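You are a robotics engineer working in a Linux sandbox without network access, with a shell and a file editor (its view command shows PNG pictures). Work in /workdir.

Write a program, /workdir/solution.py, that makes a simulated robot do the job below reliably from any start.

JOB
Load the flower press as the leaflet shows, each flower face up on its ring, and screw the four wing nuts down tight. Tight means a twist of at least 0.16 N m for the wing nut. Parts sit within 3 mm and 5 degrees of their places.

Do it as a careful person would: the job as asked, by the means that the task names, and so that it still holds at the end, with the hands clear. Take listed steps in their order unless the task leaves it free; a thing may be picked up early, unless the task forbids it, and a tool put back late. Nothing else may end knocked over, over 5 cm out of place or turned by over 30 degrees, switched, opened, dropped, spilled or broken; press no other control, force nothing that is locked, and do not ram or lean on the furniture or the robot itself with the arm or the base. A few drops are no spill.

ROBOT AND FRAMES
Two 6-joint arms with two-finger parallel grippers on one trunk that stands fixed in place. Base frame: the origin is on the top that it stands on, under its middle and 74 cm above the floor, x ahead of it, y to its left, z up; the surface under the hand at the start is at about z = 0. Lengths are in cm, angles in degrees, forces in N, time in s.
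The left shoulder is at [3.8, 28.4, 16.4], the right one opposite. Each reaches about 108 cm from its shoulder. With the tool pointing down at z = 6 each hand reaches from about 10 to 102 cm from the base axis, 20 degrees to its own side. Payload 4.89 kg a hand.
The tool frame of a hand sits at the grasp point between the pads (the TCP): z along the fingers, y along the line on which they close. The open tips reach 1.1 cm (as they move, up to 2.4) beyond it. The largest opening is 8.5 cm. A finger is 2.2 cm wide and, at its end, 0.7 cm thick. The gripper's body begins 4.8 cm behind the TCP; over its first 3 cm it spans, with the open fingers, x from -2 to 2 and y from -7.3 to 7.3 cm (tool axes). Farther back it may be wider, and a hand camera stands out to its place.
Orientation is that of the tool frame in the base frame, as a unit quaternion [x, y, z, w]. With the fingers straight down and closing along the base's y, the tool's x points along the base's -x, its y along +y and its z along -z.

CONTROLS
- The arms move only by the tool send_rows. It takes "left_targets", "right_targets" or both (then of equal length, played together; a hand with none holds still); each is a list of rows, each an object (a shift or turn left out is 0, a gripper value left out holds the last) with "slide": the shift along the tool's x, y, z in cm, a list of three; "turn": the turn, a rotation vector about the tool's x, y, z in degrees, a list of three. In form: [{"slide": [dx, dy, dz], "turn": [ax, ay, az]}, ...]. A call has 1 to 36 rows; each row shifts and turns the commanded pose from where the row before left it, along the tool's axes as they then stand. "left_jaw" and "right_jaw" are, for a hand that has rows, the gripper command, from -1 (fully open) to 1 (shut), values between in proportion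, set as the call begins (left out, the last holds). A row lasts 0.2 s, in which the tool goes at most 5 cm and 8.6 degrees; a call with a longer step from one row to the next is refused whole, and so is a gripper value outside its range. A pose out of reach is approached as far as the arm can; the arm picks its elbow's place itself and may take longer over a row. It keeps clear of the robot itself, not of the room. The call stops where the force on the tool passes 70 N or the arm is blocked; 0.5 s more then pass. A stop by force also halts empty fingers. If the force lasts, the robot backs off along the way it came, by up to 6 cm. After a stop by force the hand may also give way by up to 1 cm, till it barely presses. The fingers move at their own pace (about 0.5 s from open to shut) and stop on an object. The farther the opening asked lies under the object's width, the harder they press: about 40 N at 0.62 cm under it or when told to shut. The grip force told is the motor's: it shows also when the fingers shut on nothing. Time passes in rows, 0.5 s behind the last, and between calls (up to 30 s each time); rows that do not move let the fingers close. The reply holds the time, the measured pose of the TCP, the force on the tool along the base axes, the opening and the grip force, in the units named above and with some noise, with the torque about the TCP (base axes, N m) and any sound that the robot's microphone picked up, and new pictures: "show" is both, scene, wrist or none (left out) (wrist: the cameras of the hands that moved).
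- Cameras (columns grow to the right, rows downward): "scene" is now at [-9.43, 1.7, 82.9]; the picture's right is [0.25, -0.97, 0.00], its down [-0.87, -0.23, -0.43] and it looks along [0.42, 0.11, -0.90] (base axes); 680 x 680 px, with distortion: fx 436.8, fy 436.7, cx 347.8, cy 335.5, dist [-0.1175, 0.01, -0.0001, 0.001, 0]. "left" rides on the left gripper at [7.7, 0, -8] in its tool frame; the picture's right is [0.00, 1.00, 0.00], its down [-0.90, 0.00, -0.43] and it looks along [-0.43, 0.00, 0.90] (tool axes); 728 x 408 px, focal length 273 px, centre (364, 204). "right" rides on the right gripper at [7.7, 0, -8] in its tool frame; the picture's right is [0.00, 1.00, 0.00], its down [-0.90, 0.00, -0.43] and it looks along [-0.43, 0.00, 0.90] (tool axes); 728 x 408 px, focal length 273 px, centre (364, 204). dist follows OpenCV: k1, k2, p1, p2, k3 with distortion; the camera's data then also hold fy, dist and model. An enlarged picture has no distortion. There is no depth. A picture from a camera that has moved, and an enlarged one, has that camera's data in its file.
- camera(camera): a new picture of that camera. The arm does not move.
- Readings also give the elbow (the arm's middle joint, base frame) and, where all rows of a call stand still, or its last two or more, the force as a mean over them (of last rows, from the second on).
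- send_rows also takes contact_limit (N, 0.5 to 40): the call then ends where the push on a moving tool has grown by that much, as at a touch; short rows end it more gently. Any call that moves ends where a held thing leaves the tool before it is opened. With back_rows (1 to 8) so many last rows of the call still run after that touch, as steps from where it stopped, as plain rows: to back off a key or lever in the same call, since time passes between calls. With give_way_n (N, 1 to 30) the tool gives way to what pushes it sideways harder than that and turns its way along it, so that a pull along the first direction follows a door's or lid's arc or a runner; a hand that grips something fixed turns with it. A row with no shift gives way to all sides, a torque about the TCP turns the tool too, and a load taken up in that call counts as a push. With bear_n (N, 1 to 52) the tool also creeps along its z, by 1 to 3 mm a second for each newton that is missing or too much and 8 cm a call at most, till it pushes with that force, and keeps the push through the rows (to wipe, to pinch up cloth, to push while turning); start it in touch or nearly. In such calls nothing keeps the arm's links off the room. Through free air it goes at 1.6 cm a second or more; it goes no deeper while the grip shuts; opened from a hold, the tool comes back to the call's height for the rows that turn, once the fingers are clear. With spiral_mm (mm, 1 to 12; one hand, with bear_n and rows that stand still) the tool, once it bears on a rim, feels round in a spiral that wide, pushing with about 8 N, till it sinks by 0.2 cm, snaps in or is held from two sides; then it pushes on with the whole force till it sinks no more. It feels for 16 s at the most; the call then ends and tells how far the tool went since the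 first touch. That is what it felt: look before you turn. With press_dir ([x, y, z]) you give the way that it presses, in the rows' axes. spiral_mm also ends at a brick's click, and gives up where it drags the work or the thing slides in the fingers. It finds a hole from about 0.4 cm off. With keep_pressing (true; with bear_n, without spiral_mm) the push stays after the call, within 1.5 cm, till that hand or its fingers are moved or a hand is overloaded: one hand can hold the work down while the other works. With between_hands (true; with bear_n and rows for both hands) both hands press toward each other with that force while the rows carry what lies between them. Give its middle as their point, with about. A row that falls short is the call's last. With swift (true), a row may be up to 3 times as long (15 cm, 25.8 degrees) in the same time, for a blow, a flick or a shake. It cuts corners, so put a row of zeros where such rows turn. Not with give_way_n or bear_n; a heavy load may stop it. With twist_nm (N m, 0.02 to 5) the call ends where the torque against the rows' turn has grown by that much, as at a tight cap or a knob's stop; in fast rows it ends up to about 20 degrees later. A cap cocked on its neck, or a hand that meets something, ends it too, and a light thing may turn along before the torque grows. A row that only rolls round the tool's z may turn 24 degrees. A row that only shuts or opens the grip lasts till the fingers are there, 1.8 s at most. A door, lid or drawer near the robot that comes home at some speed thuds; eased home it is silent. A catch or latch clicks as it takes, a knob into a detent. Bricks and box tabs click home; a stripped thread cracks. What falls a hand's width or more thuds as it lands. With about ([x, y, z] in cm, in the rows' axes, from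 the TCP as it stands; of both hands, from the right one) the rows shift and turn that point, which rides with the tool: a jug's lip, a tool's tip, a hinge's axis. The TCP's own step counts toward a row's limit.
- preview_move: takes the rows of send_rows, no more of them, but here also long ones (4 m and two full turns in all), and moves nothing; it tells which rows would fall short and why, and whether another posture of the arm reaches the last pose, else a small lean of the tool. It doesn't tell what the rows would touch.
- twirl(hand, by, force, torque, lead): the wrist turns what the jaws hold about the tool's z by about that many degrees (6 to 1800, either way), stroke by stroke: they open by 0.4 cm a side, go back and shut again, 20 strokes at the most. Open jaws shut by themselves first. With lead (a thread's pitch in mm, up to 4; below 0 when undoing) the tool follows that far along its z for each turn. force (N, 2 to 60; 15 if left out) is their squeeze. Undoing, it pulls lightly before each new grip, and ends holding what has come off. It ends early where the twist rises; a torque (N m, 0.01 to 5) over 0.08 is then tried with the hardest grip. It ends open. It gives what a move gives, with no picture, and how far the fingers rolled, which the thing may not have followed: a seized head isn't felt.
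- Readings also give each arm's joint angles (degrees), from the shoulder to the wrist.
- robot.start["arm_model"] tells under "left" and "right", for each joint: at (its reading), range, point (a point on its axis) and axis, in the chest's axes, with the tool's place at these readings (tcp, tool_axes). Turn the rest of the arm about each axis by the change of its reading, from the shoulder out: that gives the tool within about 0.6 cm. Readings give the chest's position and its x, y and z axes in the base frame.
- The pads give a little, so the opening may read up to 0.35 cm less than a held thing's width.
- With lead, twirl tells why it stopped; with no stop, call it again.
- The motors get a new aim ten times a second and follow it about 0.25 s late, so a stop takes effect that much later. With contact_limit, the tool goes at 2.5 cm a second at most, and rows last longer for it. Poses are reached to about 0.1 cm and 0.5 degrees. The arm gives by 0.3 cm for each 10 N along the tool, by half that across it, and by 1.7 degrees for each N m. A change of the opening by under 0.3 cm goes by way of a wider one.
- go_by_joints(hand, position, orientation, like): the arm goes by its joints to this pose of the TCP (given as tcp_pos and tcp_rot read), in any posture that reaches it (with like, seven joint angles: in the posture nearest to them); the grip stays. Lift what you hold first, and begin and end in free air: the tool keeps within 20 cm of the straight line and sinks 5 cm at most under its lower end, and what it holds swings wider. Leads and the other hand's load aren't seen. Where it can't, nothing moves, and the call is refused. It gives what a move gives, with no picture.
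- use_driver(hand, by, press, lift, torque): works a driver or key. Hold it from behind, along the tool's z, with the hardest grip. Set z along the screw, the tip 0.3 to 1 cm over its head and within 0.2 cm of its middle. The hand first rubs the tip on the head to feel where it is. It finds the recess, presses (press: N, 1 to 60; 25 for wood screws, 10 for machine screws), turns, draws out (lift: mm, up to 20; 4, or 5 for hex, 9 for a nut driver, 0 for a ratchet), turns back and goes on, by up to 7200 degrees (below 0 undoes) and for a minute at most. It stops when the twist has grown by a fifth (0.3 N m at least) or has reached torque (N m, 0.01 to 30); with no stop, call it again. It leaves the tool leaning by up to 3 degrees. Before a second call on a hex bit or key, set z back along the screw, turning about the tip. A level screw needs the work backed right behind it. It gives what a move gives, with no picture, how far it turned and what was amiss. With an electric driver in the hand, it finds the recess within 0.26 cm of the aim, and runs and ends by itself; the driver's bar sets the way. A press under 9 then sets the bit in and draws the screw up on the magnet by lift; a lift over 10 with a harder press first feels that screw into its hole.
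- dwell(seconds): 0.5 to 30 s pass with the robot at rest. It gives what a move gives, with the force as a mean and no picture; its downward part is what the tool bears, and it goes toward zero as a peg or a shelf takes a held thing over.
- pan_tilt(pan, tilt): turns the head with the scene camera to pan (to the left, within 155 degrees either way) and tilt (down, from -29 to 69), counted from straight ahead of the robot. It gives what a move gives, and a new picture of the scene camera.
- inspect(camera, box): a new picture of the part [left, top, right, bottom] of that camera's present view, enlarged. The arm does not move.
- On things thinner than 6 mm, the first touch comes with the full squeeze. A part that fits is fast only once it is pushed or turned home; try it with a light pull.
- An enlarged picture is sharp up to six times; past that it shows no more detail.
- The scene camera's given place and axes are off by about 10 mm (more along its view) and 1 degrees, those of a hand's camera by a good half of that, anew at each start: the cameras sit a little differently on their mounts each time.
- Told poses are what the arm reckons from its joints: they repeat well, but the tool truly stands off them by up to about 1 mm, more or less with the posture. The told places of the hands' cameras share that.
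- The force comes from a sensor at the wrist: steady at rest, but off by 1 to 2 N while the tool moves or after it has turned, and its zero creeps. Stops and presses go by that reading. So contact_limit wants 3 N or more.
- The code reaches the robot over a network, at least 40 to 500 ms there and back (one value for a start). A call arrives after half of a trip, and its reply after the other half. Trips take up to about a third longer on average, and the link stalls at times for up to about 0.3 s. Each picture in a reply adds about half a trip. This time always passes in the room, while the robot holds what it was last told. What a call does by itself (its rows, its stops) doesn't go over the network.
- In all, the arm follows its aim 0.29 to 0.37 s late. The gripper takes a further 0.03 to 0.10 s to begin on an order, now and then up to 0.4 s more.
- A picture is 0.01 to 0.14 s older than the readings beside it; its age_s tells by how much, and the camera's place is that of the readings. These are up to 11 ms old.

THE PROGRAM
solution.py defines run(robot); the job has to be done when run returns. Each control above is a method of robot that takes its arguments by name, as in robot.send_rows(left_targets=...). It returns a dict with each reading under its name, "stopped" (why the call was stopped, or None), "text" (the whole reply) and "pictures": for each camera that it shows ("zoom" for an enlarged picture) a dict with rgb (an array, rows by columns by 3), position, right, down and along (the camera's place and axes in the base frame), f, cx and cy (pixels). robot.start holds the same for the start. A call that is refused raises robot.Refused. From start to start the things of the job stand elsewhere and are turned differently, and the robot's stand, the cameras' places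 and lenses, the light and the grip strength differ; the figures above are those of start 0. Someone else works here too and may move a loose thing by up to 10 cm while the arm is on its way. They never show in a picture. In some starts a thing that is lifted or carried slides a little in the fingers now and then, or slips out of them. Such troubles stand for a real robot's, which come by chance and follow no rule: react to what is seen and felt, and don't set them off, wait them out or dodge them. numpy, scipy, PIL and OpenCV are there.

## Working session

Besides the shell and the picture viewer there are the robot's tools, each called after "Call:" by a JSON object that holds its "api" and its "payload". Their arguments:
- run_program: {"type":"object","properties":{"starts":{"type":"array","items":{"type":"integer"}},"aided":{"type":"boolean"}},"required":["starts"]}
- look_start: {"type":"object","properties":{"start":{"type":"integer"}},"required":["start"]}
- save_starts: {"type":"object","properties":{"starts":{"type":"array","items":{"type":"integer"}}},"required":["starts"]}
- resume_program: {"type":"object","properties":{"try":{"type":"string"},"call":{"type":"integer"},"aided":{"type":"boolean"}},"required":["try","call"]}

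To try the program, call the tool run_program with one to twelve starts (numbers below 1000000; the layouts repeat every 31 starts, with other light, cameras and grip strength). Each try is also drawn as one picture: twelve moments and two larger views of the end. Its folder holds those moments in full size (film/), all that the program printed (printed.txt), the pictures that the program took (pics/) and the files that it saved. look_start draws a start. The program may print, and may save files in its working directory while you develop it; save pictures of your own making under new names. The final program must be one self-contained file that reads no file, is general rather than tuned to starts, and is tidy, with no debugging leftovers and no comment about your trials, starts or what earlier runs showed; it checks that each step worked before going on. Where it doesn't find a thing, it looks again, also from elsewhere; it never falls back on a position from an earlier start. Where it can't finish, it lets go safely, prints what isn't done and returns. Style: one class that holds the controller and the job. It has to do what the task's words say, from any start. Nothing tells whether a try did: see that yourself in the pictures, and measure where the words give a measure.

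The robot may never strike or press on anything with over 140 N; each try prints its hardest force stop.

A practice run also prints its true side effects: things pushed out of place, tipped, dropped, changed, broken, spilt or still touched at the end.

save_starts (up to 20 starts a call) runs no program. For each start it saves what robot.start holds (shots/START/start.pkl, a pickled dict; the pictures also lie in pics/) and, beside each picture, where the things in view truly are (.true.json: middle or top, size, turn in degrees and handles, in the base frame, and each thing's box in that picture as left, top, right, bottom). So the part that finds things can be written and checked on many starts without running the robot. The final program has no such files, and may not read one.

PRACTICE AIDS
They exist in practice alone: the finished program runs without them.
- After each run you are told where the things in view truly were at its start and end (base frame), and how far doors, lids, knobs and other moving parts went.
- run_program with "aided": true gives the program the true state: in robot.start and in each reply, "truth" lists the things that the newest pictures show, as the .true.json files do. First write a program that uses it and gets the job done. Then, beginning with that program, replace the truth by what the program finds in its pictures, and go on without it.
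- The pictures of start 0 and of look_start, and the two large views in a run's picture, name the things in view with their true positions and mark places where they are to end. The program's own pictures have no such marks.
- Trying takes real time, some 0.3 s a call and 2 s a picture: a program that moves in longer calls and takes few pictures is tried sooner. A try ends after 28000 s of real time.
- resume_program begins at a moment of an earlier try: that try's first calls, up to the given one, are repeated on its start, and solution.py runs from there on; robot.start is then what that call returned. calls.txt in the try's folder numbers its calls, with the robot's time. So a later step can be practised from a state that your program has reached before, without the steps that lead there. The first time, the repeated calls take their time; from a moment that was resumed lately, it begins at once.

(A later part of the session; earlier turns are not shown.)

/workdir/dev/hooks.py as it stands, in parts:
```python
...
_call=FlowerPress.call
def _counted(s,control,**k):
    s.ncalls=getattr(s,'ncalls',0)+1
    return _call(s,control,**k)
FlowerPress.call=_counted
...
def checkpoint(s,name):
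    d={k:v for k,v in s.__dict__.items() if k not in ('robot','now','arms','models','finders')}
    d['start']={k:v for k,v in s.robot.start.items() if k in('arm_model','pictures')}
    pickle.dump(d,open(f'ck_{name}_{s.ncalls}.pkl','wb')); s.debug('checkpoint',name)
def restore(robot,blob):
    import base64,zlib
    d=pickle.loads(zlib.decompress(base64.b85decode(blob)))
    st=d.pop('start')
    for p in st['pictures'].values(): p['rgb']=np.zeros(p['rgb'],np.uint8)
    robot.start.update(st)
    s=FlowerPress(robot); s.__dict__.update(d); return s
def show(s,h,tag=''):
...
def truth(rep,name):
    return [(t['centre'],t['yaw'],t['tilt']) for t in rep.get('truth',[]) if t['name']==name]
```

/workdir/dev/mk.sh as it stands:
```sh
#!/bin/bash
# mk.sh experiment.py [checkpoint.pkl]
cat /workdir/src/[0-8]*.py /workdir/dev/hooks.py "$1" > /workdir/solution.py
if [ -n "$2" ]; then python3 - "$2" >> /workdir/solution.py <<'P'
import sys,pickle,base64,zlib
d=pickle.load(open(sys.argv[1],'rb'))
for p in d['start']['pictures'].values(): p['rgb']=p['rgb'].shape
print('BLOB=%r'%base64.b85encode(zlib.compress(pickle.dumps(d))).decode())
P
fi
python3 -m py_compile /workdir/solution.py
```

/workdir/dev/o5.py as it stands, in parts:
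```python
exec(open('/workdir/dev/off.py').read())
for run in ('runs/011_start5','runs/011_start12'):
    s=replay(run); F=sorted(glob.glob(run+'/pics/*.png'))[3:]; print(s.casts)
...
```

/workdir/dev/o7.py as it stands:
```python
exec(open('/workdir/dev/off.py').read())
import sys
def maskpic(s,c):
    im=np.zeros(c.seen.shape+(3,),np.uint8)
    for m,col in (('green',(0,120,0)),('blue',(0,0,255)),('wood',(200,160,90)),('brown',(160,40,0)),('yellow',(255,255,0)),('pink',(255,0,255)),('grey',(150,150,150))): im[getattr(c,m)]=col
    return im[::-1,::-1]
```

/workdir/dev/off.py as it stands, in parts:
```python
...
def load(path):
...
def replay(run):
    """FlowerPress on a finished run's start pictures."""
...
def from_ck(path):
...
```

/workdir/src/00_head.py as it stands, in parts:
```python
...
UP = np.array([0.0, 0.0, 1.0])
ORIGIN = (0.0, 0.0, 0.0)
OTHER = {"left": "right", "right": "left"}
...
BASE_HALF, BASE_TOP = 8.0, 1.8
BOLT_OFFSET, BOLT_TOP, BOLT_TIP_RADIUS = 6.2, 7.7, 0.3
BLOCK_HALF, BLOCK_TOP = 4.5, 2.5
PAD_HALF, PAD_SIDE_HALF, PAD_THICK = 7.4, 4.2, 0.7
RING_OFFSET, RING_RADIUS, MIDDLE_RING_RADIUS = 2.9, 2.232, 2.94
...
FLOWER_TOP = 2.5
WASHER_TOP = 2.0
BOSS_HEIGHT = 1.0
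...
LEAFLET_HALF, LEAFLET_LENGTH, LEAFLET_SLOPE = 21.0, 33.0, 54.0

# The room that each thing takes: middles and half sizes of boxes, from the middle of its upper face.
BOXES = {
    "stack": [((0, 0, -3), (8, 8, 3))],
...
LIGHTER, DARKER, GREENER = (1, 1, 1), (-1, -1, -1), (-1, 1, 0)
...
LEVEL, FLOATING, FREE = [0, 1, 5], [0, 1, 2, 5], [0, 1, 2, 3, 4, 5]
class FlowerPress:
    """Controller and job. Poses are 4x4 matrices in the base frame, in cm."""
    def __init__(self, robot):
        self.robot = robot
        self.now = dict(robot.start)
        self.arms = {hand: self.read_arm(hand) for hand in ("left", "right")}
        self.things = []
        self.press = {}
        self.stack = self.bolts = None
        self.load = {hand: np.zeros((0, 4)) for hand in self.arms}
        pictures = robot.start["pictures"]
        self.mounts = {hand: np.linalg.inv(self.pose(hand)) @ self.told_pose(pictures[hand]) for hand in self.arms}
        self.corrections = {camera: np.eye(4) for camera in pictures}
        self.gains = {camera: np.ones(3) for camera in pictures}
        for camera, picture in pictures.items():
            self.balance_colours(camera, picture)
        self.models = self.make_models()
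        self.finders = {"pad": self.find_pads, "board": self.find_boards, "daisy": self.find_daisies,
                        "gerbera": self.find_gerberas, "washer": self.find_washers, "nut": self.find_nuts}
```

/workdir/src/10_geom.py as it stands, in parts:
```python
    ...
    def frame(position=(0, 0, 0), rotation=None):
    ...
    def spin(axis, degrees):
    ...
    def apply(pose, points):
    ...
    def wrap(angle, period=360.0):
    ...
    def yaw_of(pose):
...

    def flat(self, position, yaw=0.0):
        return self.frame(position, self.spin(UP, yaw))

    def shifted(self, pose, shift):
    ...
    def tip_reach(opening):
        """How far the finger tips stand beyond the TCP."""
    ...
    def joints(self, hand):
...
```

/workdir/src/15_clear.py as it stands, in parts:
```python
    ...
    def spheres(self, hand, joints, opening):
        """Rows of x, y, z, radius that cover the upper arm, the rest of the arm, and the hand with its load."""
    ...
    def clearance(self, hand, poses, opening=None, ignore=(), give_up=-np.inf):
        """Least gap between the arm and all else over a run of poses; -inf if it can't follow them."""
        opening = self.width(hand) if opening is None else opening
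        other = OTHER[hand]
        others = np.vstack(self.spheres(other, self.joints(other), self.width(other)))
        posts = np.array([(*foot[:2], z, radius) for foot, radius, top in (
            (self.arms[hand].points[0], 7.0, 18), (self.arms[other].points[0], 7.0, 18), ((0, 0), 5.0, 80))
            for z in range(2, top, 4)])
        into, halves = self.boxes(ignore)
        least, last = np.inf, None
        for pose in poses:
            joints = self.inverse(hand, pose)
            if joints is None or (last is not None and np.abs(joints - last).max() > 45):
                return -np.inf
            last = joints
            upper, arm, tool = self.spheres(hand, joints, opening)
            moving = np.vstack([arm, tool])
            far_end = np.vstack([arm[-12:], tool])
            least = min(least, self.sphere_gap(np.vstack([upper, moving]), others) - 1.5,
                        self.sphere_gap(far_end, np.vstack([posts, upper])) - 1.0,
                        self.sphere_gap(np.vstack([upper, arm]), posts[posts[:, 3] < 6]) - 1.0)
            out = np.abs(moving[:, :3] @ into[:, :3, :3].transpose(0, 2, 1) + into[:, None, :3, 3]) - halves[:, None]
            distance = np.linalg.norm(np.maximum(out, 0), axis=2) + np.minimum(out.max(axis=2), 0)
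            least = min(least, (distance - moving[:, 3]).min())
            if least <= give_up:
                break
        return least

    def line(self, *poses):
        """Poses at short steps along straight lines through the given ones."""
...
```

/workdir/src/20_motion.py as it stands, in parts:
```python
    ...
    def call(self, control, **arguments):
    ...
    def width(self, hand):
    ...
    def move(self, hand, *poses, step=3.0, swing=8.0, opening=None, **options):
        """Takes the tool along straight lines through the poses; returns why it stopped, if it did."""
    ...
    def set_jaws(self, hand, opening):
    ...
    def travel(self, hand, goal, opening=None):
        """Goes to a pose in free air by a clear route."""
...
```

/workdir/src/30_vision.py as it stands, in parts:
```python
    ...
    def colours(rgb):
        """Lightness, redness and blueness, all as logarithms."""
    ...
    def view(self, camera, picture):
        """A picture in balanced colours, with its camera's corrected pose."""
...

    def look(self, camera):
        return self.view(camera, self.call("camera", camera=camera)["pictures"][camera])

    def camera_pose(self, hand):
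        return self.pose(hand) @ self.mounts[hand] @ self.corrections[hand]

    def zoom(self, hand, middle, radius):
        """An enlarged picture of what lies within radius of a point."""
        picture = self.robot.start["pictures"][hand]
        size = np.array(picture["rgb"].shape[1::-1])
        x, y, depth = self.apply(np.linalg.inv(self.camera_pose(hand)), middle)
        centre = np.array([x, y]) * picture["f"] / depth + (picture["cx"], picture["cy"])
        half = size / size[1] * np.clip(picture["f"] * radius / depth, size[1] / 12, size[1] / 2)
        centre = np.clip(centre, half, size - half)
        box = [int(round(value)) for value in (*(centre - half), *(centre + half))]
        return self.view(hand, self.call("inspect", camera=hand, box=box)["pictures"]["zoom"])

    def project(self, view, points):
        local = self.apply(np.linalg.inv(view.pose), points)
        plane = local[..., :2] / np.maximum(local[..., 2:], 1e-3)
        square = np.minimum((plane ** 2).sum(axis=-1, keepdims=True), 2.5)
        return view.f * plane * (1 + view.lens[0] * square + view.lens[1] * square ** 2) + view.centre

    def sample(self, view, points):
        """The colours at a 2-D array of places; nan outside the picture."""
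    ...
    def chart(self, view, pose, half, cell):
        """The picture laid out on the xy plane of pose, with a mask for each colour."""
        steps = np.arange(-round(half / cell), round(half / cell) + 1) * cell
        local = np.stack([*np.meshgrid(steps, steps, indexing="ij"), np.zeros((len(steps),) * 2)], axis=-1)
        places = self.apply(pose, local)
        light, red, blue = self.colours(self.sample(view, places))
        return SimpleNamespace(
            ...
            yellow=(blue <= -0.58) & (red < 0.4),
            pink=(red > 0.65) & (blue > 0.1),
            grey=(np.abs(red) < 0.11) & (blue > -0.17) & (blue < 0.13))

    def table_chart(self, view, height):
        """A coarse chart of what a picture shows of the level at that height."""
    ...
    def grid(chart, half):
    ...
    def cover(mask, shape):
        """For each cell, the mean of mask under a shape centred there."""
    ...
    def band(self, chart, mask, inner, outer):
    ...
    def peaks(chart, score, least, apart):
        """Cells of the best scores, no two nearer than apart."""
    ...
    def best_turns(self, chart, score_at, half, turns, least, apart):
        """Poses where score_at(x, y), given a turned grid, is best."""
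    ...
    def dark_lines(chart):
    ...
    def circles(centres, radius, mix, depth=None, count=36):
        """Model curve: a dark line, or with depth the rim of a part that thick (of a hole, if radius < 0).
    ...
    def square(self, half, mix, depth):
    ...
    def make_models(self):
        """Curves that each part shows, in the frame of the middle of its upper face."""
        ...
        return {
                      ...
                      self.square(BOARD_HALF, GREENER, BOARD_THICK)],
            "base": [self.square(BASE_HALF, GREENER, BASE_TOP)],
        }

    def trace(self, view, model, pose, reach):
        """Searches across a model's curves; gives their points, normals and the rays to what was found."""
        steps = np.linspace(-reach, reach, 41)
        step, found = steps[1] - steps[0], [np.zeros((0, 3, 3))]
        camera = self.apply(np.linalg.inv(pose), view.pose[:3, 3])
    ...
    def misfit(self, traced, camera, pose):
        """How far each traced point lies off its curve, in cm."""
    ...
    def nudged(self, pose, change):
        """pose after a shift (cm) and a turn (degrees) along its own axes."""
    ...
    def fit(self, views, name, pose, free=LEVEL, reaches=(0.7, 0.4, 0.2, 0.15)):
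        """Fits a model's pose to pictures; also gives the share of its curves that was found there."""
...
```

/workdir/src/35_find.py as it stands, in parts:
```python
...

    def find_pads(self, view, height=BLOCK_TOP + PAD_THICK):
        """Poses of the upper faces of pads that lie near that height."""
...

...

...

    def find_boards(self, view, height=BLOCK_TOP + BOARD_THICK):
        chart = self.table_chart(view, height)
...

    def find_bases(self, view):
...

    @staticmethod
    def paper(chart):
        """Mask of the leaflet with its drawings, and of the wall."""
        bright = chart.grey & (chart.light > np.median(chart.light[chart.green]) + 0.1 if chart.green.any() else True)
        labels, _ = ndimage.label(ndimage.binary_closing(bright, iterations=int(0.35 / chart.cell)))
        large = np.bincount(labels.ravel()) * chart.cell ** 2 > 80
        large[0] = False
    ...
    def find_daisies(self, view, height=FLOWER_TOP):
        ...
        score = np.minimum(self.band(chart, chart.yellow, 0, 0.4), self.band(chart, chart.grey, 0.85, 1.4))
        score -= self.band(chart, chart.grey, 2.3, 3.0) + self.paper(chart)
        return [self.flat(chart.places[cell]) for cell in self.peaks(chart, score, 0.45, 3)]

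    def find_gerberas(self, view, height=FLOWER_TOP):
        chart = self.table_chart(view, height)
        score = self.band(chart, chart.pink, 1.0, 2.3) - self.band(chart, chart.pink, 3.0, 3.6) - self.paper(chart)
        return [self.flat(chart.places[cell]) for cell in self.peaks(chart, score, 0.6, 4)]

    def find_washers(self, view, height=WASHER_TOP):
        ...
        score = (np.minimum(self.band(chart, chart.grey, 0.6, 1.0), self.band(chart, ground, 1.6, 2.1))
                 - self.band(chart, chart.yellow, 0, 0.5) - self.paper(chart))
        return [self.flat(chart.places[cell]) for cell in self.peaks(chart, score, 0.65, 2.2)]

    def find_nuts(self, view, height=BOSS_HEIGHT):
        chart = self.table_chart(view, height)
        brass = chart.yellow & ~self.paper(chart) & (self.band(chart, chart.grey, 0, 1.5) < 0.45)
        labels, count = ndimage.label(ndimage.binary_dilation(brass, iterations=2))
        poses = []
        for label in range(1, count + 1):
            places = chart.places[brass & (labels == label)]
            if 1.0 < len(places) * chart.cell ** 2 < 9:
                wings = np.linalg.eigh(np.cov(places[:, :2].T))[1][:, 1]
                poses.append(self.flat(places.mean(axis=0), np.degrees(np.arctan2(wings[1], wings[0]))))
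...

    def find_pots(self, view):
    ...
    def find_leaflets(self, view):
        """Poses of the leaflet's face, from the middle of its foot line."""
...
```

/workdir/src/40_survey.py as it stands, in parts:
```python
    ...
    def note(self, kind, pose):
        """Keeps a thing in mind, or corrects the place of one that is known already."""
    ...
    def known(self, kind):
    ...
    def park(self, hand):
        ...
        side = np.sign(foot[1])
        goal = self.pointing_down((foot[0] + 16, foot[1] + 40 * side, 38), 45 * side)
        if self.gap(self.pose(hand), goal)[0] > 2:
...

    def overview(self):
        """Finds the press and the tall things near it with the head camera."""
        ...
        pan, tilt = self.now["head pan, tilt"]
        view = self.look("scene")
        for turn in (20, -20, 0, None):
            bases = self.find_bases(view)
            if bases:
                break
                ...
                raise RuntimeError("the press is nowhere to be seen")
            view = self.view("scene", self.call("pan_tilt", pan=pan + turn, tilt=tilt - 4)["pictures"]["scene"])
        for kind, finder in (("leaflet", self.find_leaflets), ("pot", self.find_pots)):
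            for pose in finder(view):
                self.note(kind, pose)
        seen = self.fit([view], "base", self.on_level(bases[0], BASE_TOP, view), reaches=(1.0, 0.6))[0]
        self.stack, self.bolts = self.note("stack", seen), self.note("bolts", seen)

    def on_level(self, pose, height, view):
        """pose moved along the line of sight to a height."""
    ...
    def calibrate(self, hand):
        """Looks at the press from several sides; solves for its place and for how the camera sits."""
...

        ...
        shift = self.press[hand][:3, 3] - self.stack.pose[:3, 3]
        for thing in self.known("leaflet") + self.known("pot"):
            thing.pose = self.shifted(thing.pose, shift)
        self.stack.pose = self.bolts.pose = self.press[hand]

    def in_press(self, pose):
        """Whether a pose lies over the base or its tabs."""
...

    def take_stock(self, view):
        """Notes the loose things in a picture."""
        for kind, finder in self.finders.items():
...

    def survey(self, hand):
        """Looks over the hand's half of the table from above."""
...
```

View /tmp/m.png

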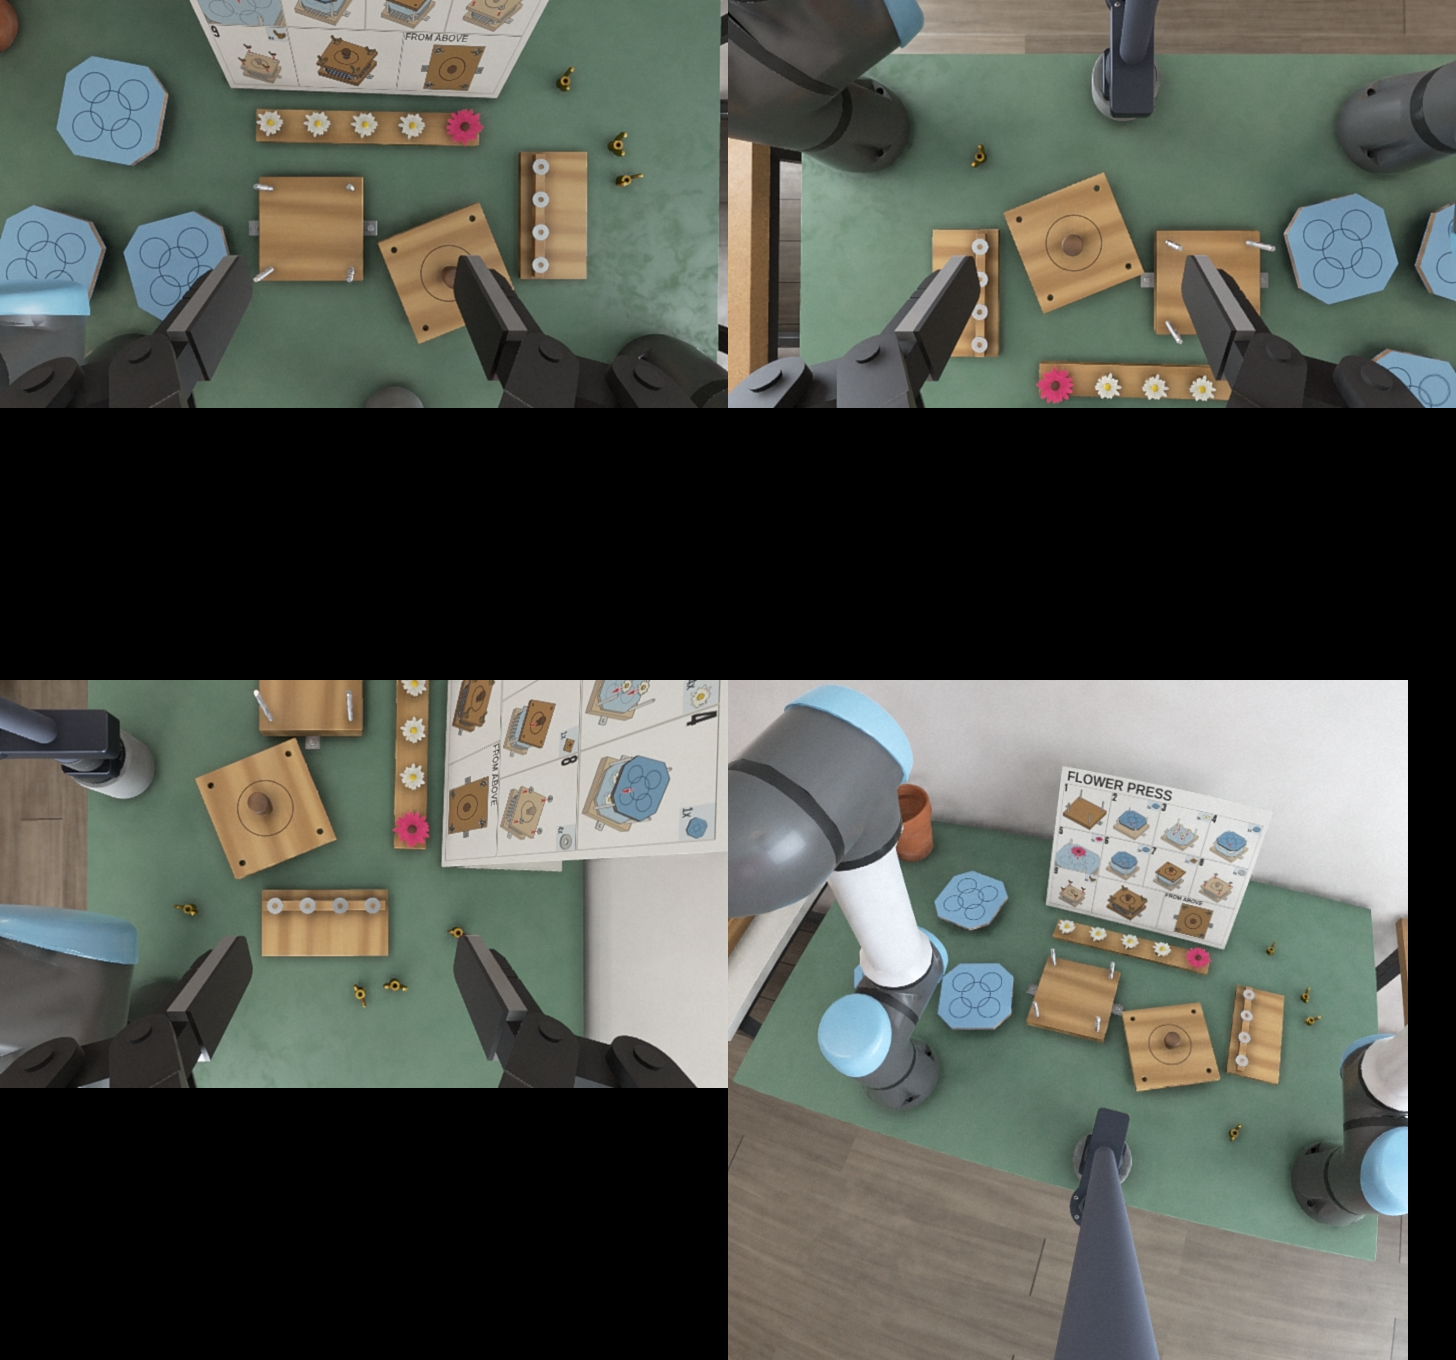

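```bash
cd /workdir; cat > /tmp/t.py <<'E'
exec(open('/workdir/dev/o7.py').read())
import os; os.chdir('/workdir')
for r in ('013_start0','013_start12','011_start5','011_start7','011_start11'):
    s=replay('runs/'+r); print(r)
    for f in sorted(glob.glob(f'runs/{r}/pics/*.png'))[3:]:
        cam=f.split('_')[-1][:-4]
        if cam not in('left','right'): continue
        v=s.view(cam,load(f)); o=[]
        for p in s.find_washers(v):
            c=s.chart(v,p,2.2,.08); R=np.hypot(*s.grid(c,2.2)); ring=(R>.6)&(R<1)
            o.append(f"w({p[0,3]:.0f},{p[1,3]:.0f}) {c.light[ring].mean()-c.light[R<.25].mean():.2f} {c.light[ring].mean()-np.median(c.light[(R>1.5)&(R<2.1)]):.2f} {c.light[ring].std():.2f}")
        for p in s.find_nuts(v):
            c=s.chart(v,p,2.2,.08); l,rd,b=s.colours(s.sample(v,c.places)); m=c.yellow
            o.append(f"n({p[0,3]:.0f},{p[1,3]:.0f}) {np.median(b[m]):.2f} {np.median(rd[m]):.2f}")
        print('  ',' | '.join(o))
E
python3 /tmp/t.py
```

```text
013_start0
   w(26,-22) 0.40 0.47 0.02 | w(30,-22) 0.40 0.44 0.02 | w(35,-22) 0.48 0.41 0.02 | w(40,-22) 0.36 0.44 0.03 | w(31,4) -0.30 0.38 0.19 | w(31,22) -0.13 0.26 0.13 | n(39,-36) -0.86 0.18 | n(44,-35) -1.00 0.11 | n(54,-26) -0.91 0.14
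   w(25,-23) 0.28 0.51 0.04 | w(40,-23) 0.21 0.44 0.06 | w(30,3) -0.09 0.34 0.17 | w(35,-23) 0.22 0.70 0.12 | w(30,-22) -0.34 0.58 0.46 | n(11,-23) -0.84 0.15
   w(25,-22) 0.25 0.48 0.03 | w(29,-22) 0.24 0.48 0.02 | w(34,-22) 0.29 0.33 0.03 | w(39,-22) 0.17 0.38 0.03 | w(30,3) -0.09 0.49 0.16 | n(11,-23) -0.80 0.15 | n(38,-36) -0.75 0.17 | n(43,-35) -0.78 0.16 | n(53,-26) -0.68 0.20
   w(39,-21) 0.43 0.42 0.03 | w(31,22) -0.19 0.39 0.16 | w(30,5) -0.24 0.47 0.23 | w(35,-21) 0.53 0.36 0.02 | n(11,-21) -1.14 0.04 | n(28,-21) -0.61 0.35 | n(37,-33) -1.36 0.09 | n(43,-33) -1.19 0.07 | n(53,-25) -1.08 0.08
   w(30,-23) 0.41 0.33 0.04 | w(35,-23) 0.42 0.32 0.07 | w(39,-23) 0.28 0.38 0.12 | w(30,22) -0.09 0.46 0.19 | w(25,-23) 0.42 0.28 0.03 | w(11,42) 0.03 -0.07 0.05 | n(11,-23) -1.13 0.01 | n(27,-23) -0.61 0.36
   w(31,23) -0.18 0.65 0.17
013_start12
   w(33,-32) 0.40 0.39 0.02 | w(37,-33) 0.25 0.41 0.04 | w(23,-31) 0.37 0.52 0.02 | w(28,-32) 0.36 0.47 0.02 | w(31,-5) 0.07 0.70 0.14 | w(31,13) -0.21 0.25 0.11 | n(7,-20) -0.88 0.21 | n(10,-6) -0.84 0.18 | n(45,-26) -0.83 0.19 | n(54,-39) -0.92 0.20
   w(23,-33) 0.36 0.54 0.02 | w(38,-36) 0.23 0.70 0.04 | w(30,-8) -0.11 0.72 0.12 | w(25,11) -0.69 -0.09 0.49 | w(28,-34) -0.26 0.56 0.29 | w(6,-58) 0.08 -0.24 0.12 | w(33,-35) -0.48 0.32 0.44 | w(47,-8) -0.21 0.20 0.32 | n(7,-22) -0.72 0.16 | n(11,-8) -0.73 0.19 | n(46,-29) -0.89 0.16
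   w(22,-32) 0.29 0.49 0.03 | w(27,-33) 0.34 0.55 0.02 | w(32,-34) 0.37 0.38 0.03 | w(37,-35) 0.25 0.42 0.02 | w(30,-7) -0.25 0.47 0.11 | n(6,-21) -0.90 0.16 | n(10,-7) -0.92 0.12 | n(44,-27) -0.72 0.21
   w(38,-36) 0.42 0.42 0.02 | w(30,12) -0.30 0.23 0.14 | w(31,-6) -0.12 0.75 0.11 | w(34,-35) 0.57 0.36 0.02 | n(10,-8) -0.89 0.11 | n(25,-34) -0.61 0.35 | n(31,-34) -0.61 0.35 | n(46,-28) -0.97 0.12 | n(56,-42) -1.01 0.10
   w(29,-34) 0.42 0.38 0.03 | w(30,12) -0.15 0.49 0.17 | w(34,-34) 0.27 0.60 0.11 | w(31,-6) -0.23 0.43 0.29 | w(39,-35) -0.37 0.36 0.38 | w(9,46) 0.01 -0.03 0.02 | n(7,-21) -0.83 0.16 | n(10,-7) -0.80 0.14 | n(27,-33) -0.60 0.35 | n(46,-28) -1.10 0.06
   w(30,12) -0.13 0.63 0.14 | w(23,7) 0.08 0.01 0.15
011_start5
   w(30,-32) 0.26 0.49 0.05 | w(35,-32) 0.31 0.47 0.02 | w(40,-32) 0.34 0.38 0.03 | w(45,-32) 0.25 0.54 0.05 | n(13,-17) -0.94 0.19 | n(20,0) -1.01 0.14 | n(37,-46) -0.74 0.17 | n(43,-38) -0.74 0.28
   w(31,13) -0.10 0.54 0.16 | w(37,-6) -0.88 -0.02 0.78 | w(24,-5) 0.06 0.16 0.07 | n(12,-17) -0.84 0.14 | n(19,0) -0.86 0.16
   w(31,13) -0.15 0.46 0.16 | w(9,48) 0.02 -0.10 0.11 | w(39,-8) -0.57 0.46 0.45 | w(25,-7) -0.30 -0.04 0.41 | w(38,-6) -0.47 0.25 0.53 | n(12,-17) -0.98 0.16 | n(19,-0) -0.88 0.14
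   w(34,-31) 0.37 0.46 0.05 | w(39,-32) 0.38 0.39 0.08 | w(44,-32) 0.49 0.53 0.03 | w(29,-31) 0.45 0.51 0.02 | w(32,12) -0.26 0.31 0.19 | w(52,-26) -0.21 0.25 0.39 | n(13,-16) -0.74 0.17 | n(20,1) -0.75 0.18 | n(36,-45) -1.13 0.08 | n(43,-39) -0.75 0.30
   w(9,-55) 0.13 -0.18 0.19 | w(31,12) -0.25 0.17 0.28 | n(12,-17) -0.71 0.18 | n(20,1) -0.78 0.17 | n(36,-46) -1.05 0.09
   w(30,-32) 0.32 0.48 0.03 | w(35,-32) 0.27 0.49 0.03 | w(40,-32) 0.37 0.40 0.05 | w(45,-32) 0.32 0.55 0.03 | n(13,-17) -0.93 0.20 | n(20,0) -0.99 0.13 | n(37,-46) -0.72 0.17 | n(44,-38) -0.74 0.28
011_start7
   w(28,-29) 0.30 0.51 0.04 | w(32,-26) 0.32 0.43 0.04 | w(37,-23) 0.26 0.44 0.03 | w(24,-31) 0.46 0.57 0.05 | w(31,2) -0.12 0.33 0.07 | w(23,23) -0.05 0.04 0.45 | n(16,-27) -0.88 0.16 | n(33,-30) -0.73 0.26 | n(39,-6) -0.75 0.16 | n(46,-23) -0.69 0.18
   w(20,1) -0.69 0.19 0.65 | w(21,15) -0.11 0.04 0.20 | w(23,19) 0.02 0.02 0.08 | w(22,6) -0.04 0.17 0.20 | w(22,3) -0.62 0.20 0.51 | w(18,2) -0.10 -0.00 0.21 | n(38,-4) -0.83 0.12
   w(17,2) -0.04 0.17 0.13 | w(22,2) -0.74 0.41 0.72 | w(36,6) -0.09 0.08 0.12 | w(5,3) 0.03 -0.14 0.26 | w(23,4) -0.57 0.21 0.50 | w(22,17) 0.01 -0.03 0.14 | n(33,106) -0.59 0.36 | n(38,-4) -0.90 0.16
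   w(31,4) -0.04 0.62 0.06 | w(37,-23) 0.33 0.36 0.05 | w(31,22) -0.25 -0.40 0.28 | w(21,-43) -0.01 0.12 0.05 | w(25,-40) -0.01 0.03 0.01 | n(16,-26) -1.26 0.04 | n(33,-31) -0.78 0.32 | n(39,-5) -0.71 0.15 | n(46,-22) -0.74 0.15
   w(28,-29) 0.31 0.40 0.05 | w(32,-26) 0.38 0.47 0.05 | w(36,-23) 0.23 0.39 0.08 | w(30,4) -0.17 0.49 0.17 | w(24,-31) 0.24 0.36 0.08 | w(30,22) 0.31 -0.35 0.47 | n(15,-26) -0.89 0.16 | n(33,-30) -0.75 0.29 | n(39,-6) -0.72 0.17
   w(28,-29) 0.31 0.48 0.04 | w(32,-26) 0.35 0.42 0.03 | w(37,-23) 0.26 0.47 0.03 | w(24,-31) 0.37 0.53 0.08 | w(31,3) 0.02 0.63 0.15 | w(23,24) -0.14 0.07 0.42 | n(16,-27) -0.86 0.13 | n(33,-30) -0.71 0.26 | n(39,-6) -0.73 0.15
011_start11
   w(26,-56) 0.16 0.37 0.04 | w(31,-56) 0.12 0.31 0.02 | w(36,-56) 0.28 0.31 0.04 | w(41,-56) 0.28 0.46 0.02 | w(52,-41) -0.34 0.25 0.32 | n(17,-30) -0.78 0.20 | n(21,-49) -0.72 0.16 | n(34,-26) -0.67 0.31 | n(43,-49) -0.82 0.19 | n(54,-55) -0.92 0.17
   w(24,-24) 0.02 0.19 0.12 | w(4,-3) -0.08 0.11 0.14 | w(25,-27) -0.15 0.15 0.35 | w(24,-12) 0.09 -0.07 0.15 | w(37,-27) -0.74 0.24 0.56 | n(18,-29) -1.14 0.08
   w(26,-27) -0.41 0.27 0.54 | n(18,-29) -1.10 0.09 | n(43,77) -0.59 0.36
   w(36,-56) 0.39 0.34 0.04 | w(41,-56) 0.35 0.35 0.05 | w(31,-56) 0.40 0.42 0.03 | w(26,-55) 0.40 0.43 0.02 | w(30,-26) -0.35 0.50 0.20 | w(31,-8) -0.44 -0.03 0.39 | w(5,2) -0.07 0.01 0.12 | w(2,-57) 0.17 -0.45 0.26 | n(17,-29) -0.84 0.15 | n(21,-48) -0.87 0.12 | n(31,-53) -0.62 0.32 | n(43,-48) -0.77 0.17
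   w(29,-26) -0.12 -0.32 0.16 | w(11,-44) 0.23 -0.13 0.26 | n(17,-30) -0.68 0.21 | n(21,-48) -0.85 0.16 | n(43,-48) -0.94 0.15
   w(26,-56) 0.14 0.40 0.04 | w(31,-56) 0.18 0.34 0.02 | w(36,-56) 0.31 0.33 0.03 | w(41,-56) 0.17 0.41 0.05 | w(25,-10) 0.04 -0.08 0.61 | n(17,-30) -0.80 0.22 | n(21,-49) -0.71 0.16 | n(43,-49) -0.81 0.19 | n(54,-55) -0.91 0.17
```

```bash
cd /workdir; python3 - <<'E'
p='src/35_find.py'; t=open(p).read()
t=t.replace('''        return [self.flat(chart.places[cell]) for cell in self.peaks(chart, score, 0.65, 2.2)]
''','''        ring = self.band(chart, chart.light, 0.6, 1.0)
        score *= ring > np.maximum(self.band(chart, chart.light, 0, 0.2) + 0.08,
                                   self.band(chart, chart.light, 1.6, 2.1) + 0.15)
        score *= self.band(chart, chart.light ** 2, 0.6, 1.0) - ring ** 2 < 0.15 ** 2
        return [self.flat(chart.places[cell]) for cell in self.peaks(chart, score, 0.65, 2.2)]
''')
t=t.replace('''        brass = chart.yellow & ~self.paper(chart) & (self.band(chart, chart.grey, 0, 1.5) < 0.45)
        labels, count = ndimage.label(ndimage.binary_dilation(brass, iterations=2))
''','''        yellow = chart.yellow & ~self.paper(chart) & (self.band(chart, chart.grey, 0, 1.5) < 0.45)
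        labels, count = ndimage.label(ndimage.binary_dilation(yellow, iterations=2))
''').replace('''            places = chart.places[brass & (labels == label)]
            if 1.0 < len(places) * chart.cell ** 2 < 9:
''','''            blob = yellow & (labels == label)
            places = chart.places[blob]
            if 1.0 < len(places) * chart.cell ** 2 < 9 and chart.brass[blob].mean() > 0.15:
''')
open(p,'w').write(t)
p='src/30_vision.py'; t=open(p).read()
t=t.replace("            pink=(red","            brass=blue < -0.75,\n            pink=(red")
open(p,'w').write(t)
p='src/40_survey.py'; t=open(p).read()
t=t.replace("(foot[0] + 16, foot[1] + 40 * side, 38), 45 * side","(foot[0] + 10, foot[1] + 46 * side, 34), 45 * side")
t=t.replace('''        for kind, finder in (("leaflet", self.find_leaflets), ("pot", self.find_pots)):
            for pose in finder(view):
                self.note(kind, pose)
''','''        for pose in self.find_pots(view):
            self.note("pot", pose)
        for pose in self.find_leaflets(view):
            self.note("leaflet", pose)
            self.note("wall", self.flat(self.apply(pose, (LEAFLET_LENGTH, 0, 0))))
''').replace('''        for thing in self.known("leaflet") + self.known("pot"):
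            thing.pose = self.shifted(thing.pose, shift)
''','''        for thing in self.known("leaflet") + self.known("wall") + self.known("pot"):
            thing.pose = self.shifted(thing.pose, shift)
''')
open(p,'w').write(t)
p='src/00_head.py'; t=open(p).read()
t=t.replace('''1.5))],
}''','''1.5))],
    "wall": [((20, 0, 0), (20, 200, 200))],
}''')
open(p,'w').write(t)
E
cat > src/50_pads.py <<'E'
    # ---------------------------------------------------------------- pads

    def pinch_pose(self, side, flip, lift, tilt, depth, opening, pivot):
        """Tool pose whose lower finger carries the edge of a pad.

        side is the pad's frame when it lies flat: origin under its middle, x away from the hand. The
        pad is raised by the angle lift about a line pivot beyond its middle, the fingers slope by
        tilt and reach depth past the edge. flip picks the side of the hand that the camera is on.
        """
        edge = np.array([pivot, 0, 0]) + self.spin((0, 1, 0), lift) @ (-PAD_HALF - pivot, 0, 0)
        along, _, across = self.spin((0, 1, 0), tilt).T
        position = edge + across * opening / 2 - along * (self.tip_reach(opening) - depth)
        return side @ self.frame(position, np.array([np.cross(flip * across, along), flip * across, along]).T)

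    def scoop_path(self, pad, turn, flip):
        """Tool poses that bring a finger under a pad's overhanging edge and raise that edge."""
        side = self.flat((*pad[:2, 3], BLOCK_TOP), self.yaw_of(pad) + turn)
        under = self.pinch_pose(side, flip, -1.5, 45, 2.0, SCOOP_OPENING, BLOCK_HALF)
        outside = self.shifted(under, -2.7 * side[:3, 0])
        raised = [self.pinch_pose(side, flip, lift, tilt, 2.0, SCOOP_OPENING, BLOCK_HALF)
                  for lift, tilt in ((2, 42), (7, 37), (12, 31))]
        pinched = self.pinch_pose(side, flip, PAD_LIFT, PAD_LIFT, 2.0, PAD_THICK, BLOCK_HALF)
        return [self.shifted(outside, 5 * UP), outside, under, *raised, pinched]

    def lowering_path(self, side, flip, depth):
        """Tool poses that let the raised edge of a pad down and slide the finger out from under it."""
        return [self.pinch_pose(side, flip, lift, tilt, min(depth, most), LOWER_OPENING, PAD_HALF)
                for lift, tilt, most in ((19, 27, 2), (14, 35, 1.6), (10, 43, 1.4), (7, 51, 1.1), (4.5, 56, 0.7),
                                         (2.5, 58, 0.25), (1.7, 58, 0), (1.7, 58, -1))]

    def pad_seat(self, hand, turn, height):
        return self.press[hand] @ self.flat((0, 0, height - BASE_TOP), turn)

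    def plan_pad(self, pads):
        """The pad, hand and sides that leave the most room for taking it and for laying it."""
        plans, top = [], self.stack.pose[2, 3]
        for hand, flip in product(self.arms, (1, -1)):
            seats = []
            for turn in (0, 90, 180, 270):
                side = self.pad_seat(hand, turn, top)
                held = self.pinch_pose(side, flip, PAD_LIFT, PAD_LIFT, 1.5, PAD_THICK, PAD_HALF)
                path = self.line(self.shifted(held, 7 * UP), held, *self.lowering_path(side, flip, 1.5)[1::2])
                seats.append((self.clearance(hand, path, LOWER_OPENING, (self.stack, "table", "other hand")), turn))
            room, seat_turn = max(seats)
            for pad, turn in product(pads, (0, 90, 180, 270)):
                path = self.scoop_path(pad.pose, turn, flip)
                path = self.line(*path[:3], path[-1], self.shifted(path[-1], 8 * UP))
                if self.clearance(hand, path, SCOOP_OPENING, (pad, "other hand"), -0.6) > -0.6:
                    free = self.clearance(hand, path, SCOOP_OPENING, (pad, "table", "other hand"))
                    plans.append(SimpleNamespace(room=min(room, free), pad=pad, hand=hand, flip=flip, turn=turn,
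                                                 seat_turn=seat_turn))
        return max(plans, key=lambda plan: plan.room, default=None)

E
python3 - <<'E'
p='/workdir/src/00_head.py'; t=open(p).read()
t=t.replace('''
# The room that''','''
# Pinching a pad: the openings of the fingers, and the slope in degrees at which it is carried.
SCOOP_OPENING, LOWER_OPENING, PAD_LIFT = 4.0, 2.8, 24.0

# The room that''')
open(p,'w').write(t)
p='/workdir/src/15_clear.py'; t=open(p).read()
t=t.replace('''        others = np.vstack(self.spheres(other, self.joints(other), self.width(other)))
''','''        others = np.vstack(self.spheres(other, self.joints(other), self.width(other)))
        if any(item == "other hand" for item in ignore):
            others = others[:1]
''')
open(p,'w').write(t)
E
cat > /tmp/t.py <<'E'
exec(open('/workdir/dev/off.py').read())
import os,time; os.chdir('/workdir')
for r in ('013_start0','013_start12'):
    s=from_ck(glob.glob(f'runs/{r}/ck_survey*')[0]); s.things=[t for t in s.things if not(t.kind=='washer' and (t.pose[1,3]>0 or t.pose[0,3]<10))]
    for n in range(3):
        t=time.time(); p=s.plan_pad(s.known('pad')); print(p.room,p.pad.pose[:2,3],p.hand,p.flip,p.turn,p.seat_turn,time.time()-t)
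        p.pad.kind='block'; p.pad.pose[2,3]=2.5; s.stack.pose=s.shifted(s.stack.pose,UP*1.2)
E
python3 /tmp/t.py
```

```text
2.5884025095465226 [48.21 42.54] left -1 90 0 0.43471407890319824
2.8741451198598327 [25.9  52.38] left 1 180 0 0.30477023124694824
1.556547942413148 [25.04 32.52] left 1 180 270 0.2206106185913086
0.8255304729082926 [18.8  18.21] right -1 180 90 0.48139405250549316
1.1232545323364391 [29.5  43.07] left -1 90 270 0.35010766983032227
1.6665845347990533 [48.23 29.75] left -1 180 270 0.2605602741241455
```

```bash
cd /workdir; python3 - <<'E'
p='src/35_find.py'; t=open(p).read()
t=t.replace("score -= self.band(chart, chart.grey, 2.3, 3.0) + self.paper(chart)","score -= self.band(chart, chart.grey, 2.3, 3.0)")
t=t.replace(" - self.band(chart, chart.pink, 3.0, 3.6) - self.paper(chart)"," - self.band(chart, chart.pink, 3.0, 3.6)")
t=t.replace("0, 0.5) - self.paper(chart))","0, 0.5))").replace("chart.yellow & ~self.paper(chart) & ","chart.yellow & ")
open(p,'w').write(t)

p='src/30_vision.py'; t=open(p).read()
old=t[t.index('    def look(self'):t.index('    def project')]
t=t.replace(old,'''    def look(self, camera):
        self.whole[camera] = self.view(camera, self.call("camera", camera=camera)["pictures"][camera])
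        return self.whole[camera]

    def zoom(self, camera, middle, radius):
        """An enlarged picture of what lies within radius of a point."""
        whole = self.whole[camera]
        whole.pose = (whole.told if camera == "scene" else self.pose(camera) @ self.mounts[camera]) @ self.corrections[camera]
        size = np.array(whole.rgb.shape[1::-1])
        depth = self.apply(np.linalg.inv(whole.pose), middle)[2]
        half = size / size[1] * np.clip(whole.f * radius / depth, size[1] / 12, size[1] / 2)
        centre = np.clip(self.project(whole, middle), half, size - half)
        box = [int(round(value)) for value in (*(centre - half), *(centre + half))]
        return self.view(camera, self.call("inspect", camera=camera, box=box)["pictures"]["zoom"])

''')
t=t.replace('''            "base": [self.square(BASE_HALF, GREENER, BASE_TOP)],
''','''            "base": [self.square(BASE_HALF, GREENER, BASE_TOP)],
            "daisy": [self.circles([ORIGIN], 0.6, (0, 0, 1), 0)],
            "gerbera": [self.circles([ORIGIN], 0.8, (1, -1, 0), 0)],
            "washer": [self.circles([ORIGIN], WASHER_RADIUS, (0, 0, -1), WASHER_THICK, 48),
                       self.circles([ORIGIN], -WASHER_HOLE, (0, 0, -1), WASHER_THICK, 24)],
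            "nut": [self.circles([ORIGIN], -0.4, DARKER, 0)],
''')
open(p,'w').write(t)

p='src/00_head.py'; t=open(p).read()
t=t.replace("WASHER_TOP = 2.0","WASHER_RADIUS, WASHER_HOLE, WASHER_THICK, WASHER_TOP = 1.2, 0.42, 0.2, 2.0")
t=t.replace("        self.models = self.make_models()\n","        self.whole = {camera: self.view(camera, picture) for camera, picture in pictures.items()}\n        self.models = self.make_models()\n")
open(p,'w').write(t)

p='src/40_survey.py'; t=open(p).read()
t=t.replace('''        view = self.look("scene")
        for turn in (20, -20, 0, None):
''','''        for turn in (20, -20, 0, None):
            view = self.look("scene")
''').replace('''            view = self.view("scene", self.call("pan_tilt", pan=pan + turn, tilt=tilt - 4)["pictures"]["scene"])
''','''            self.call("pan_tilt", pan=pan + turn, tilt=tilt - 4)
''')
old=t[t.index('        """Notes the loose things in a picture."""'):t.index('    def survey')]
t=t.replace(old,'''        """Notes the loose things in a whole picture, but not the drawings on the leaflet."""
        chart = self.table_chart(view, 0)
        paper = self.paper(chart)
        for kind, finder in self.finders.items():
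            for pose in finder(view):
                behind = np.linalg.norm(chart.places - self.on_level(pose, 0, view)[:3, 3], axis=2) < 0.5
                if not self.in_press(pose) and not paper[behind].any():
                    self.note(kind, pose)

''')
t=t.replace('''    def in_press(self''','''    def calibrate_head(self):
        """Corrects the head camera's pose so that it sees the press where the hands found it."""
        press = self.press["scene"] = self.bolts.pose
        view = self.zoom("scene", press[:3, 3], 15)
        bases = self.find_bases(view)
        if not bases:
            raise RuntimeError("the head camera does not get a clear view of the press")
        base = self.fit([view], "base", bases[0], FLOATING, (0.4, 0.2, 0.15))[0]
        traced = self.trace(view, self.models["base"], base, 0.15)

        def errors(change):
            return np.concatenate([self.misfit(traced, self.nudged(view.told, change), press), change * 0.15])

        change = np.zeros(6)
        for scale in (1.0, 0.1):
            change = least_squares(errors, change, loss="soft_l1", f_scale=scale).x
        self.corrections["scene"] = self.nudged(np.eye(4), change)
        self.debug("head", change, np.median(np.abs(errors(change))))

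    def in_press(self''')
open(p,'w').write(t)
E
cat >> src/50_pads.py <<'E'
    def seen_by_head(self, hand, kind, expected, free):
        """A thing's pose near the press as the head camera sees it, in the reckoning of a hand, or None."""
        to_head = self.press["scene"] @ np.linalg.inv(self.press[hand])
        expected = to_head @ expected
        view = self.zoom("scene", expected[:3, 3], 10)
        for pose in self.find_rings(self.chart(view, expected, 10, 0.12)):
            turn = self.wrap(self.yaw_of(np.linalg.inv(expected) @ pose), 90)
            pose, share = self.fit([view], kind, self.frame(pose[:3, 3], expected[:3, :3] @ self.spin(UP, turn)), free)
            self.debug("head sees", share, "free:", self.coordinates(np.linalg.inv(pose) @ self.fit([view], kind, pose, FREE, (0.2, 0.15))[0]))
            if share > 0.5:
                return np.linalg.inv(to_head) @ pose
        return None

    def lay_pad(self):
        plan = self.plan_pad(self.known("pad"))
        hand, pad, flip, top = plan.hand, plan.pad, plan.flip, self.stack.pose[2, 3]
        self.debug("plan", plan.room, hand, pad.pose[:2, 3], flip, plan.turn, plan.seat_turn)
        self.park(OTHER[hand])
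        self.travel(hand, self.scoop_path(pad.pose, plan.turn, flip)[0], SCOOP_OPENING)
        view = self.zoom(hand, pad.pose[:3, 3], 8)
        pose, share = self.fit([view], "pad", self.flat((*pad.pose[:2, 3], BLOCK_TOP + PAD_THICK), self.yaw_of(pad.pose)))
        self.debug("close", share, self.coordinates(pose), self.coordinates(self.fit([view], "pad", pose, FREE)[0]))
        path = self.scoop_path(pose, plan.turn, flip)
        self.move(hand, *path[:2])
        self.move(hand, path[2], step=0.8, contact_limit=8)
        self.move(hand, *path[3:], step=0.7, swing=3)
        self.debug("pinched", self.set_jaws(hand, 0))
        self.move(hand, self.shifted(path[-1], 6 * UP), step=1.5)
        pad.kind, pad.pose = "block", self.flat((*pose[:2, 3], BLOCK_TOP), self.yaw_of(pose))
        seat = self.pad_seat(hand, plan.seat_turn, top)
        far_edge = self.frame((PAD_HALF, 0, 0))
        tilted = seat @ far_edge @ self.frame(rotation=self.spin((0, 1, 0), PAD_LIFT)) @ self.frame((-PAD_HALF, 0, PAD_THICK))
        grip = np.linalg.inv(self.pinch_pose(seat, flip, PAD_LIFT, PAD_LIFT, 1.5, PAD_THICK, PAD_HALF)) @ tilted
        spots = [(x, y, -PAD_THICK / 2) for x, y in product(np.linspace(-6.6, 6.6, 7), repeat=2) if abs(x) + abs(y) < 11.5]
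        self.load[hand] = np.c_[self.apply(grip, spots), np.full(len(spots), 0.9)]
        self.travel(hand, self.shifted(tilted, (BOLT_TOP + 1.5 - top) * UP - 0.55 * seat[:3, 0]) @ np.linalg.inv(grip))
        for height, back in ((BOLT_TOP + 0.3 - top, 0.55), (1.0, 0.3), (0.1, 0.1)):
            seen = self.seen_by_head(hand, "pad", self.pose(hand) @ grip, LEVEL)
            self.debug("grip change", self.coordinates(np.linalg.inv(self.pose(hand) @ grip) @ seen), truth(self.now, "blotter pad"))
            grip = np.linalg.inv(self.pose(hand)) @ seen
            goal = self.shifted(tilted, height * UP - back * seat[:3, 0]) @ np.linalg.inv(grip)
            self.move(hand, goal, step=0.5, swing=3, contact_limit=5)
            show(self, hand, "down")
        self.load[hand] = np.zeros((0, 4))
        tips = self.apply(np.linalg.inv(grip), (0, 0, self.tip_reach(PAD_THICK)))
        path = self.lowering_path(seat @ self.frame((-0.1, tips[1], 0)), flip, PAD_HALF + tips[0])
        self.debug("tips", tips)
        self.set_jaws(hand, LOWER_OPENING)
        self.move(hand, *path, step=0.4, swing=3)
        self.move(hand, self.shifted(path[-1], 7 * UP - 3 * seat[:3, 0]), step=2)
        seen = self.seen_by_head(hand, "pad", seat @ self.frame(PAD_THICK * UP), LEVEL)
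        self.debug("laid", self.coordinates(np.linalg.inv(seat) @ seen), truth(self.now, "blotter pad"))
        self.stack.pose = self.shifted(self.stack.pose, PAD_THICK * UP)

E
python3 - <<'E'
p='/workdir/src/35_find.py'; t=open(p).read()
old=t[t.index('    def find_pads'):t.index('    def find_boards')]
t=t.replace(old,'''    def find_rings(self, chart):
        """Rough poses of the ring patterns of pads in a chart."""
        blue = self.band(chart, chart.blue, 0, 6.5) > 0.55
        lines = cv2.GaussianBlur(self.dark_lines(chart), (0, 0), 1.0)

        def score(x, y):
            rings = np.abs(np.hypot(np.abs(x) - RING_OFFSET, np.abs(y) - RING_OFFSET) - RING_RADIUS) < 0.15
            return (self.cover(lines, rings) - self.cover(lines, np.hypot(x, y) < 6)) * blue

        return self.best_turns(chart, score, 6, range(0, 90, 6), 0.08, 9)

    def find_pads(self, view, height=BLOCK_TOP + PAD_THICK):
        """Poses of the upper faces of pads that lie near that height."""
        fits = [self.fit([view], "pad", pose, FLOATING) for pose in self.find_rings(self.table_chart(view, height))]
        return [pose for pose, share in fits if share > 0.55]

''')
open(p,'w').write(t)
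p='/workdir/src/10_geom.py'; t=open(p).read()
t=t.replace('''    def flat(self''','''    @staticmethod
    def coordinates(pose):
        """Position, and rotation vector in degrees."""
        return np.r_[pose[:3, 3], Rotation.from_matrix(pose[:3, :3]).as_rotvec(degrees=True)]

    def flat(self''')
open(p,'w').write(t)
p='/workdir/dev/hooks.py'; t=open(p).read()
t=t.replace("('robot','now','arms','models','finders')}","('robot','now','arms','models','finders','whole')}\n    d['told']=s.whole['scene'].told")
t=t.replace("s=FlowerPress(robot); s.__dict__.update(d); return s","s=FlowerPress(robot); s.whole['scene'].told=d.pop('told'); s.__dict__.update(d); return s")
t=t.replace("    return _call(s,control,**k)","    s.ncalls+=0\n    return _call(s,control,**k)").replace("    s.ncalls+=0\n","")
t=t.replace("return [(t['centre'],t['yaw'],t['tilt']) for t in rep.get('truth',[]) if t['name']==name]","return [(t['centre'],t['yaw'],t['tilt']) for t in rep.get('truth',[]) if t['name']==name and abs(t['centre'][0]-31)<12] or ''")
open(p,'w').write(t)
E
cat > dev/e8.py <<'E'
def run(robot):
    s=FlowerPress(robot)
    s.overview()
    for h in ('right','left'):
        s.calibrate(h); s.survey(h); s.park(h)
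    s.calibrate_head()
    s.debug([(t.kind,*t.pose[:2,3].round().astype(int).tolist()) for t in s.things])
    checkpoint(s,'survey')
    s.lay_pad()
    checkpoint(s,'pad1')
E
dev/mk.sh dev/e8.py
```

```text
(no output)
```

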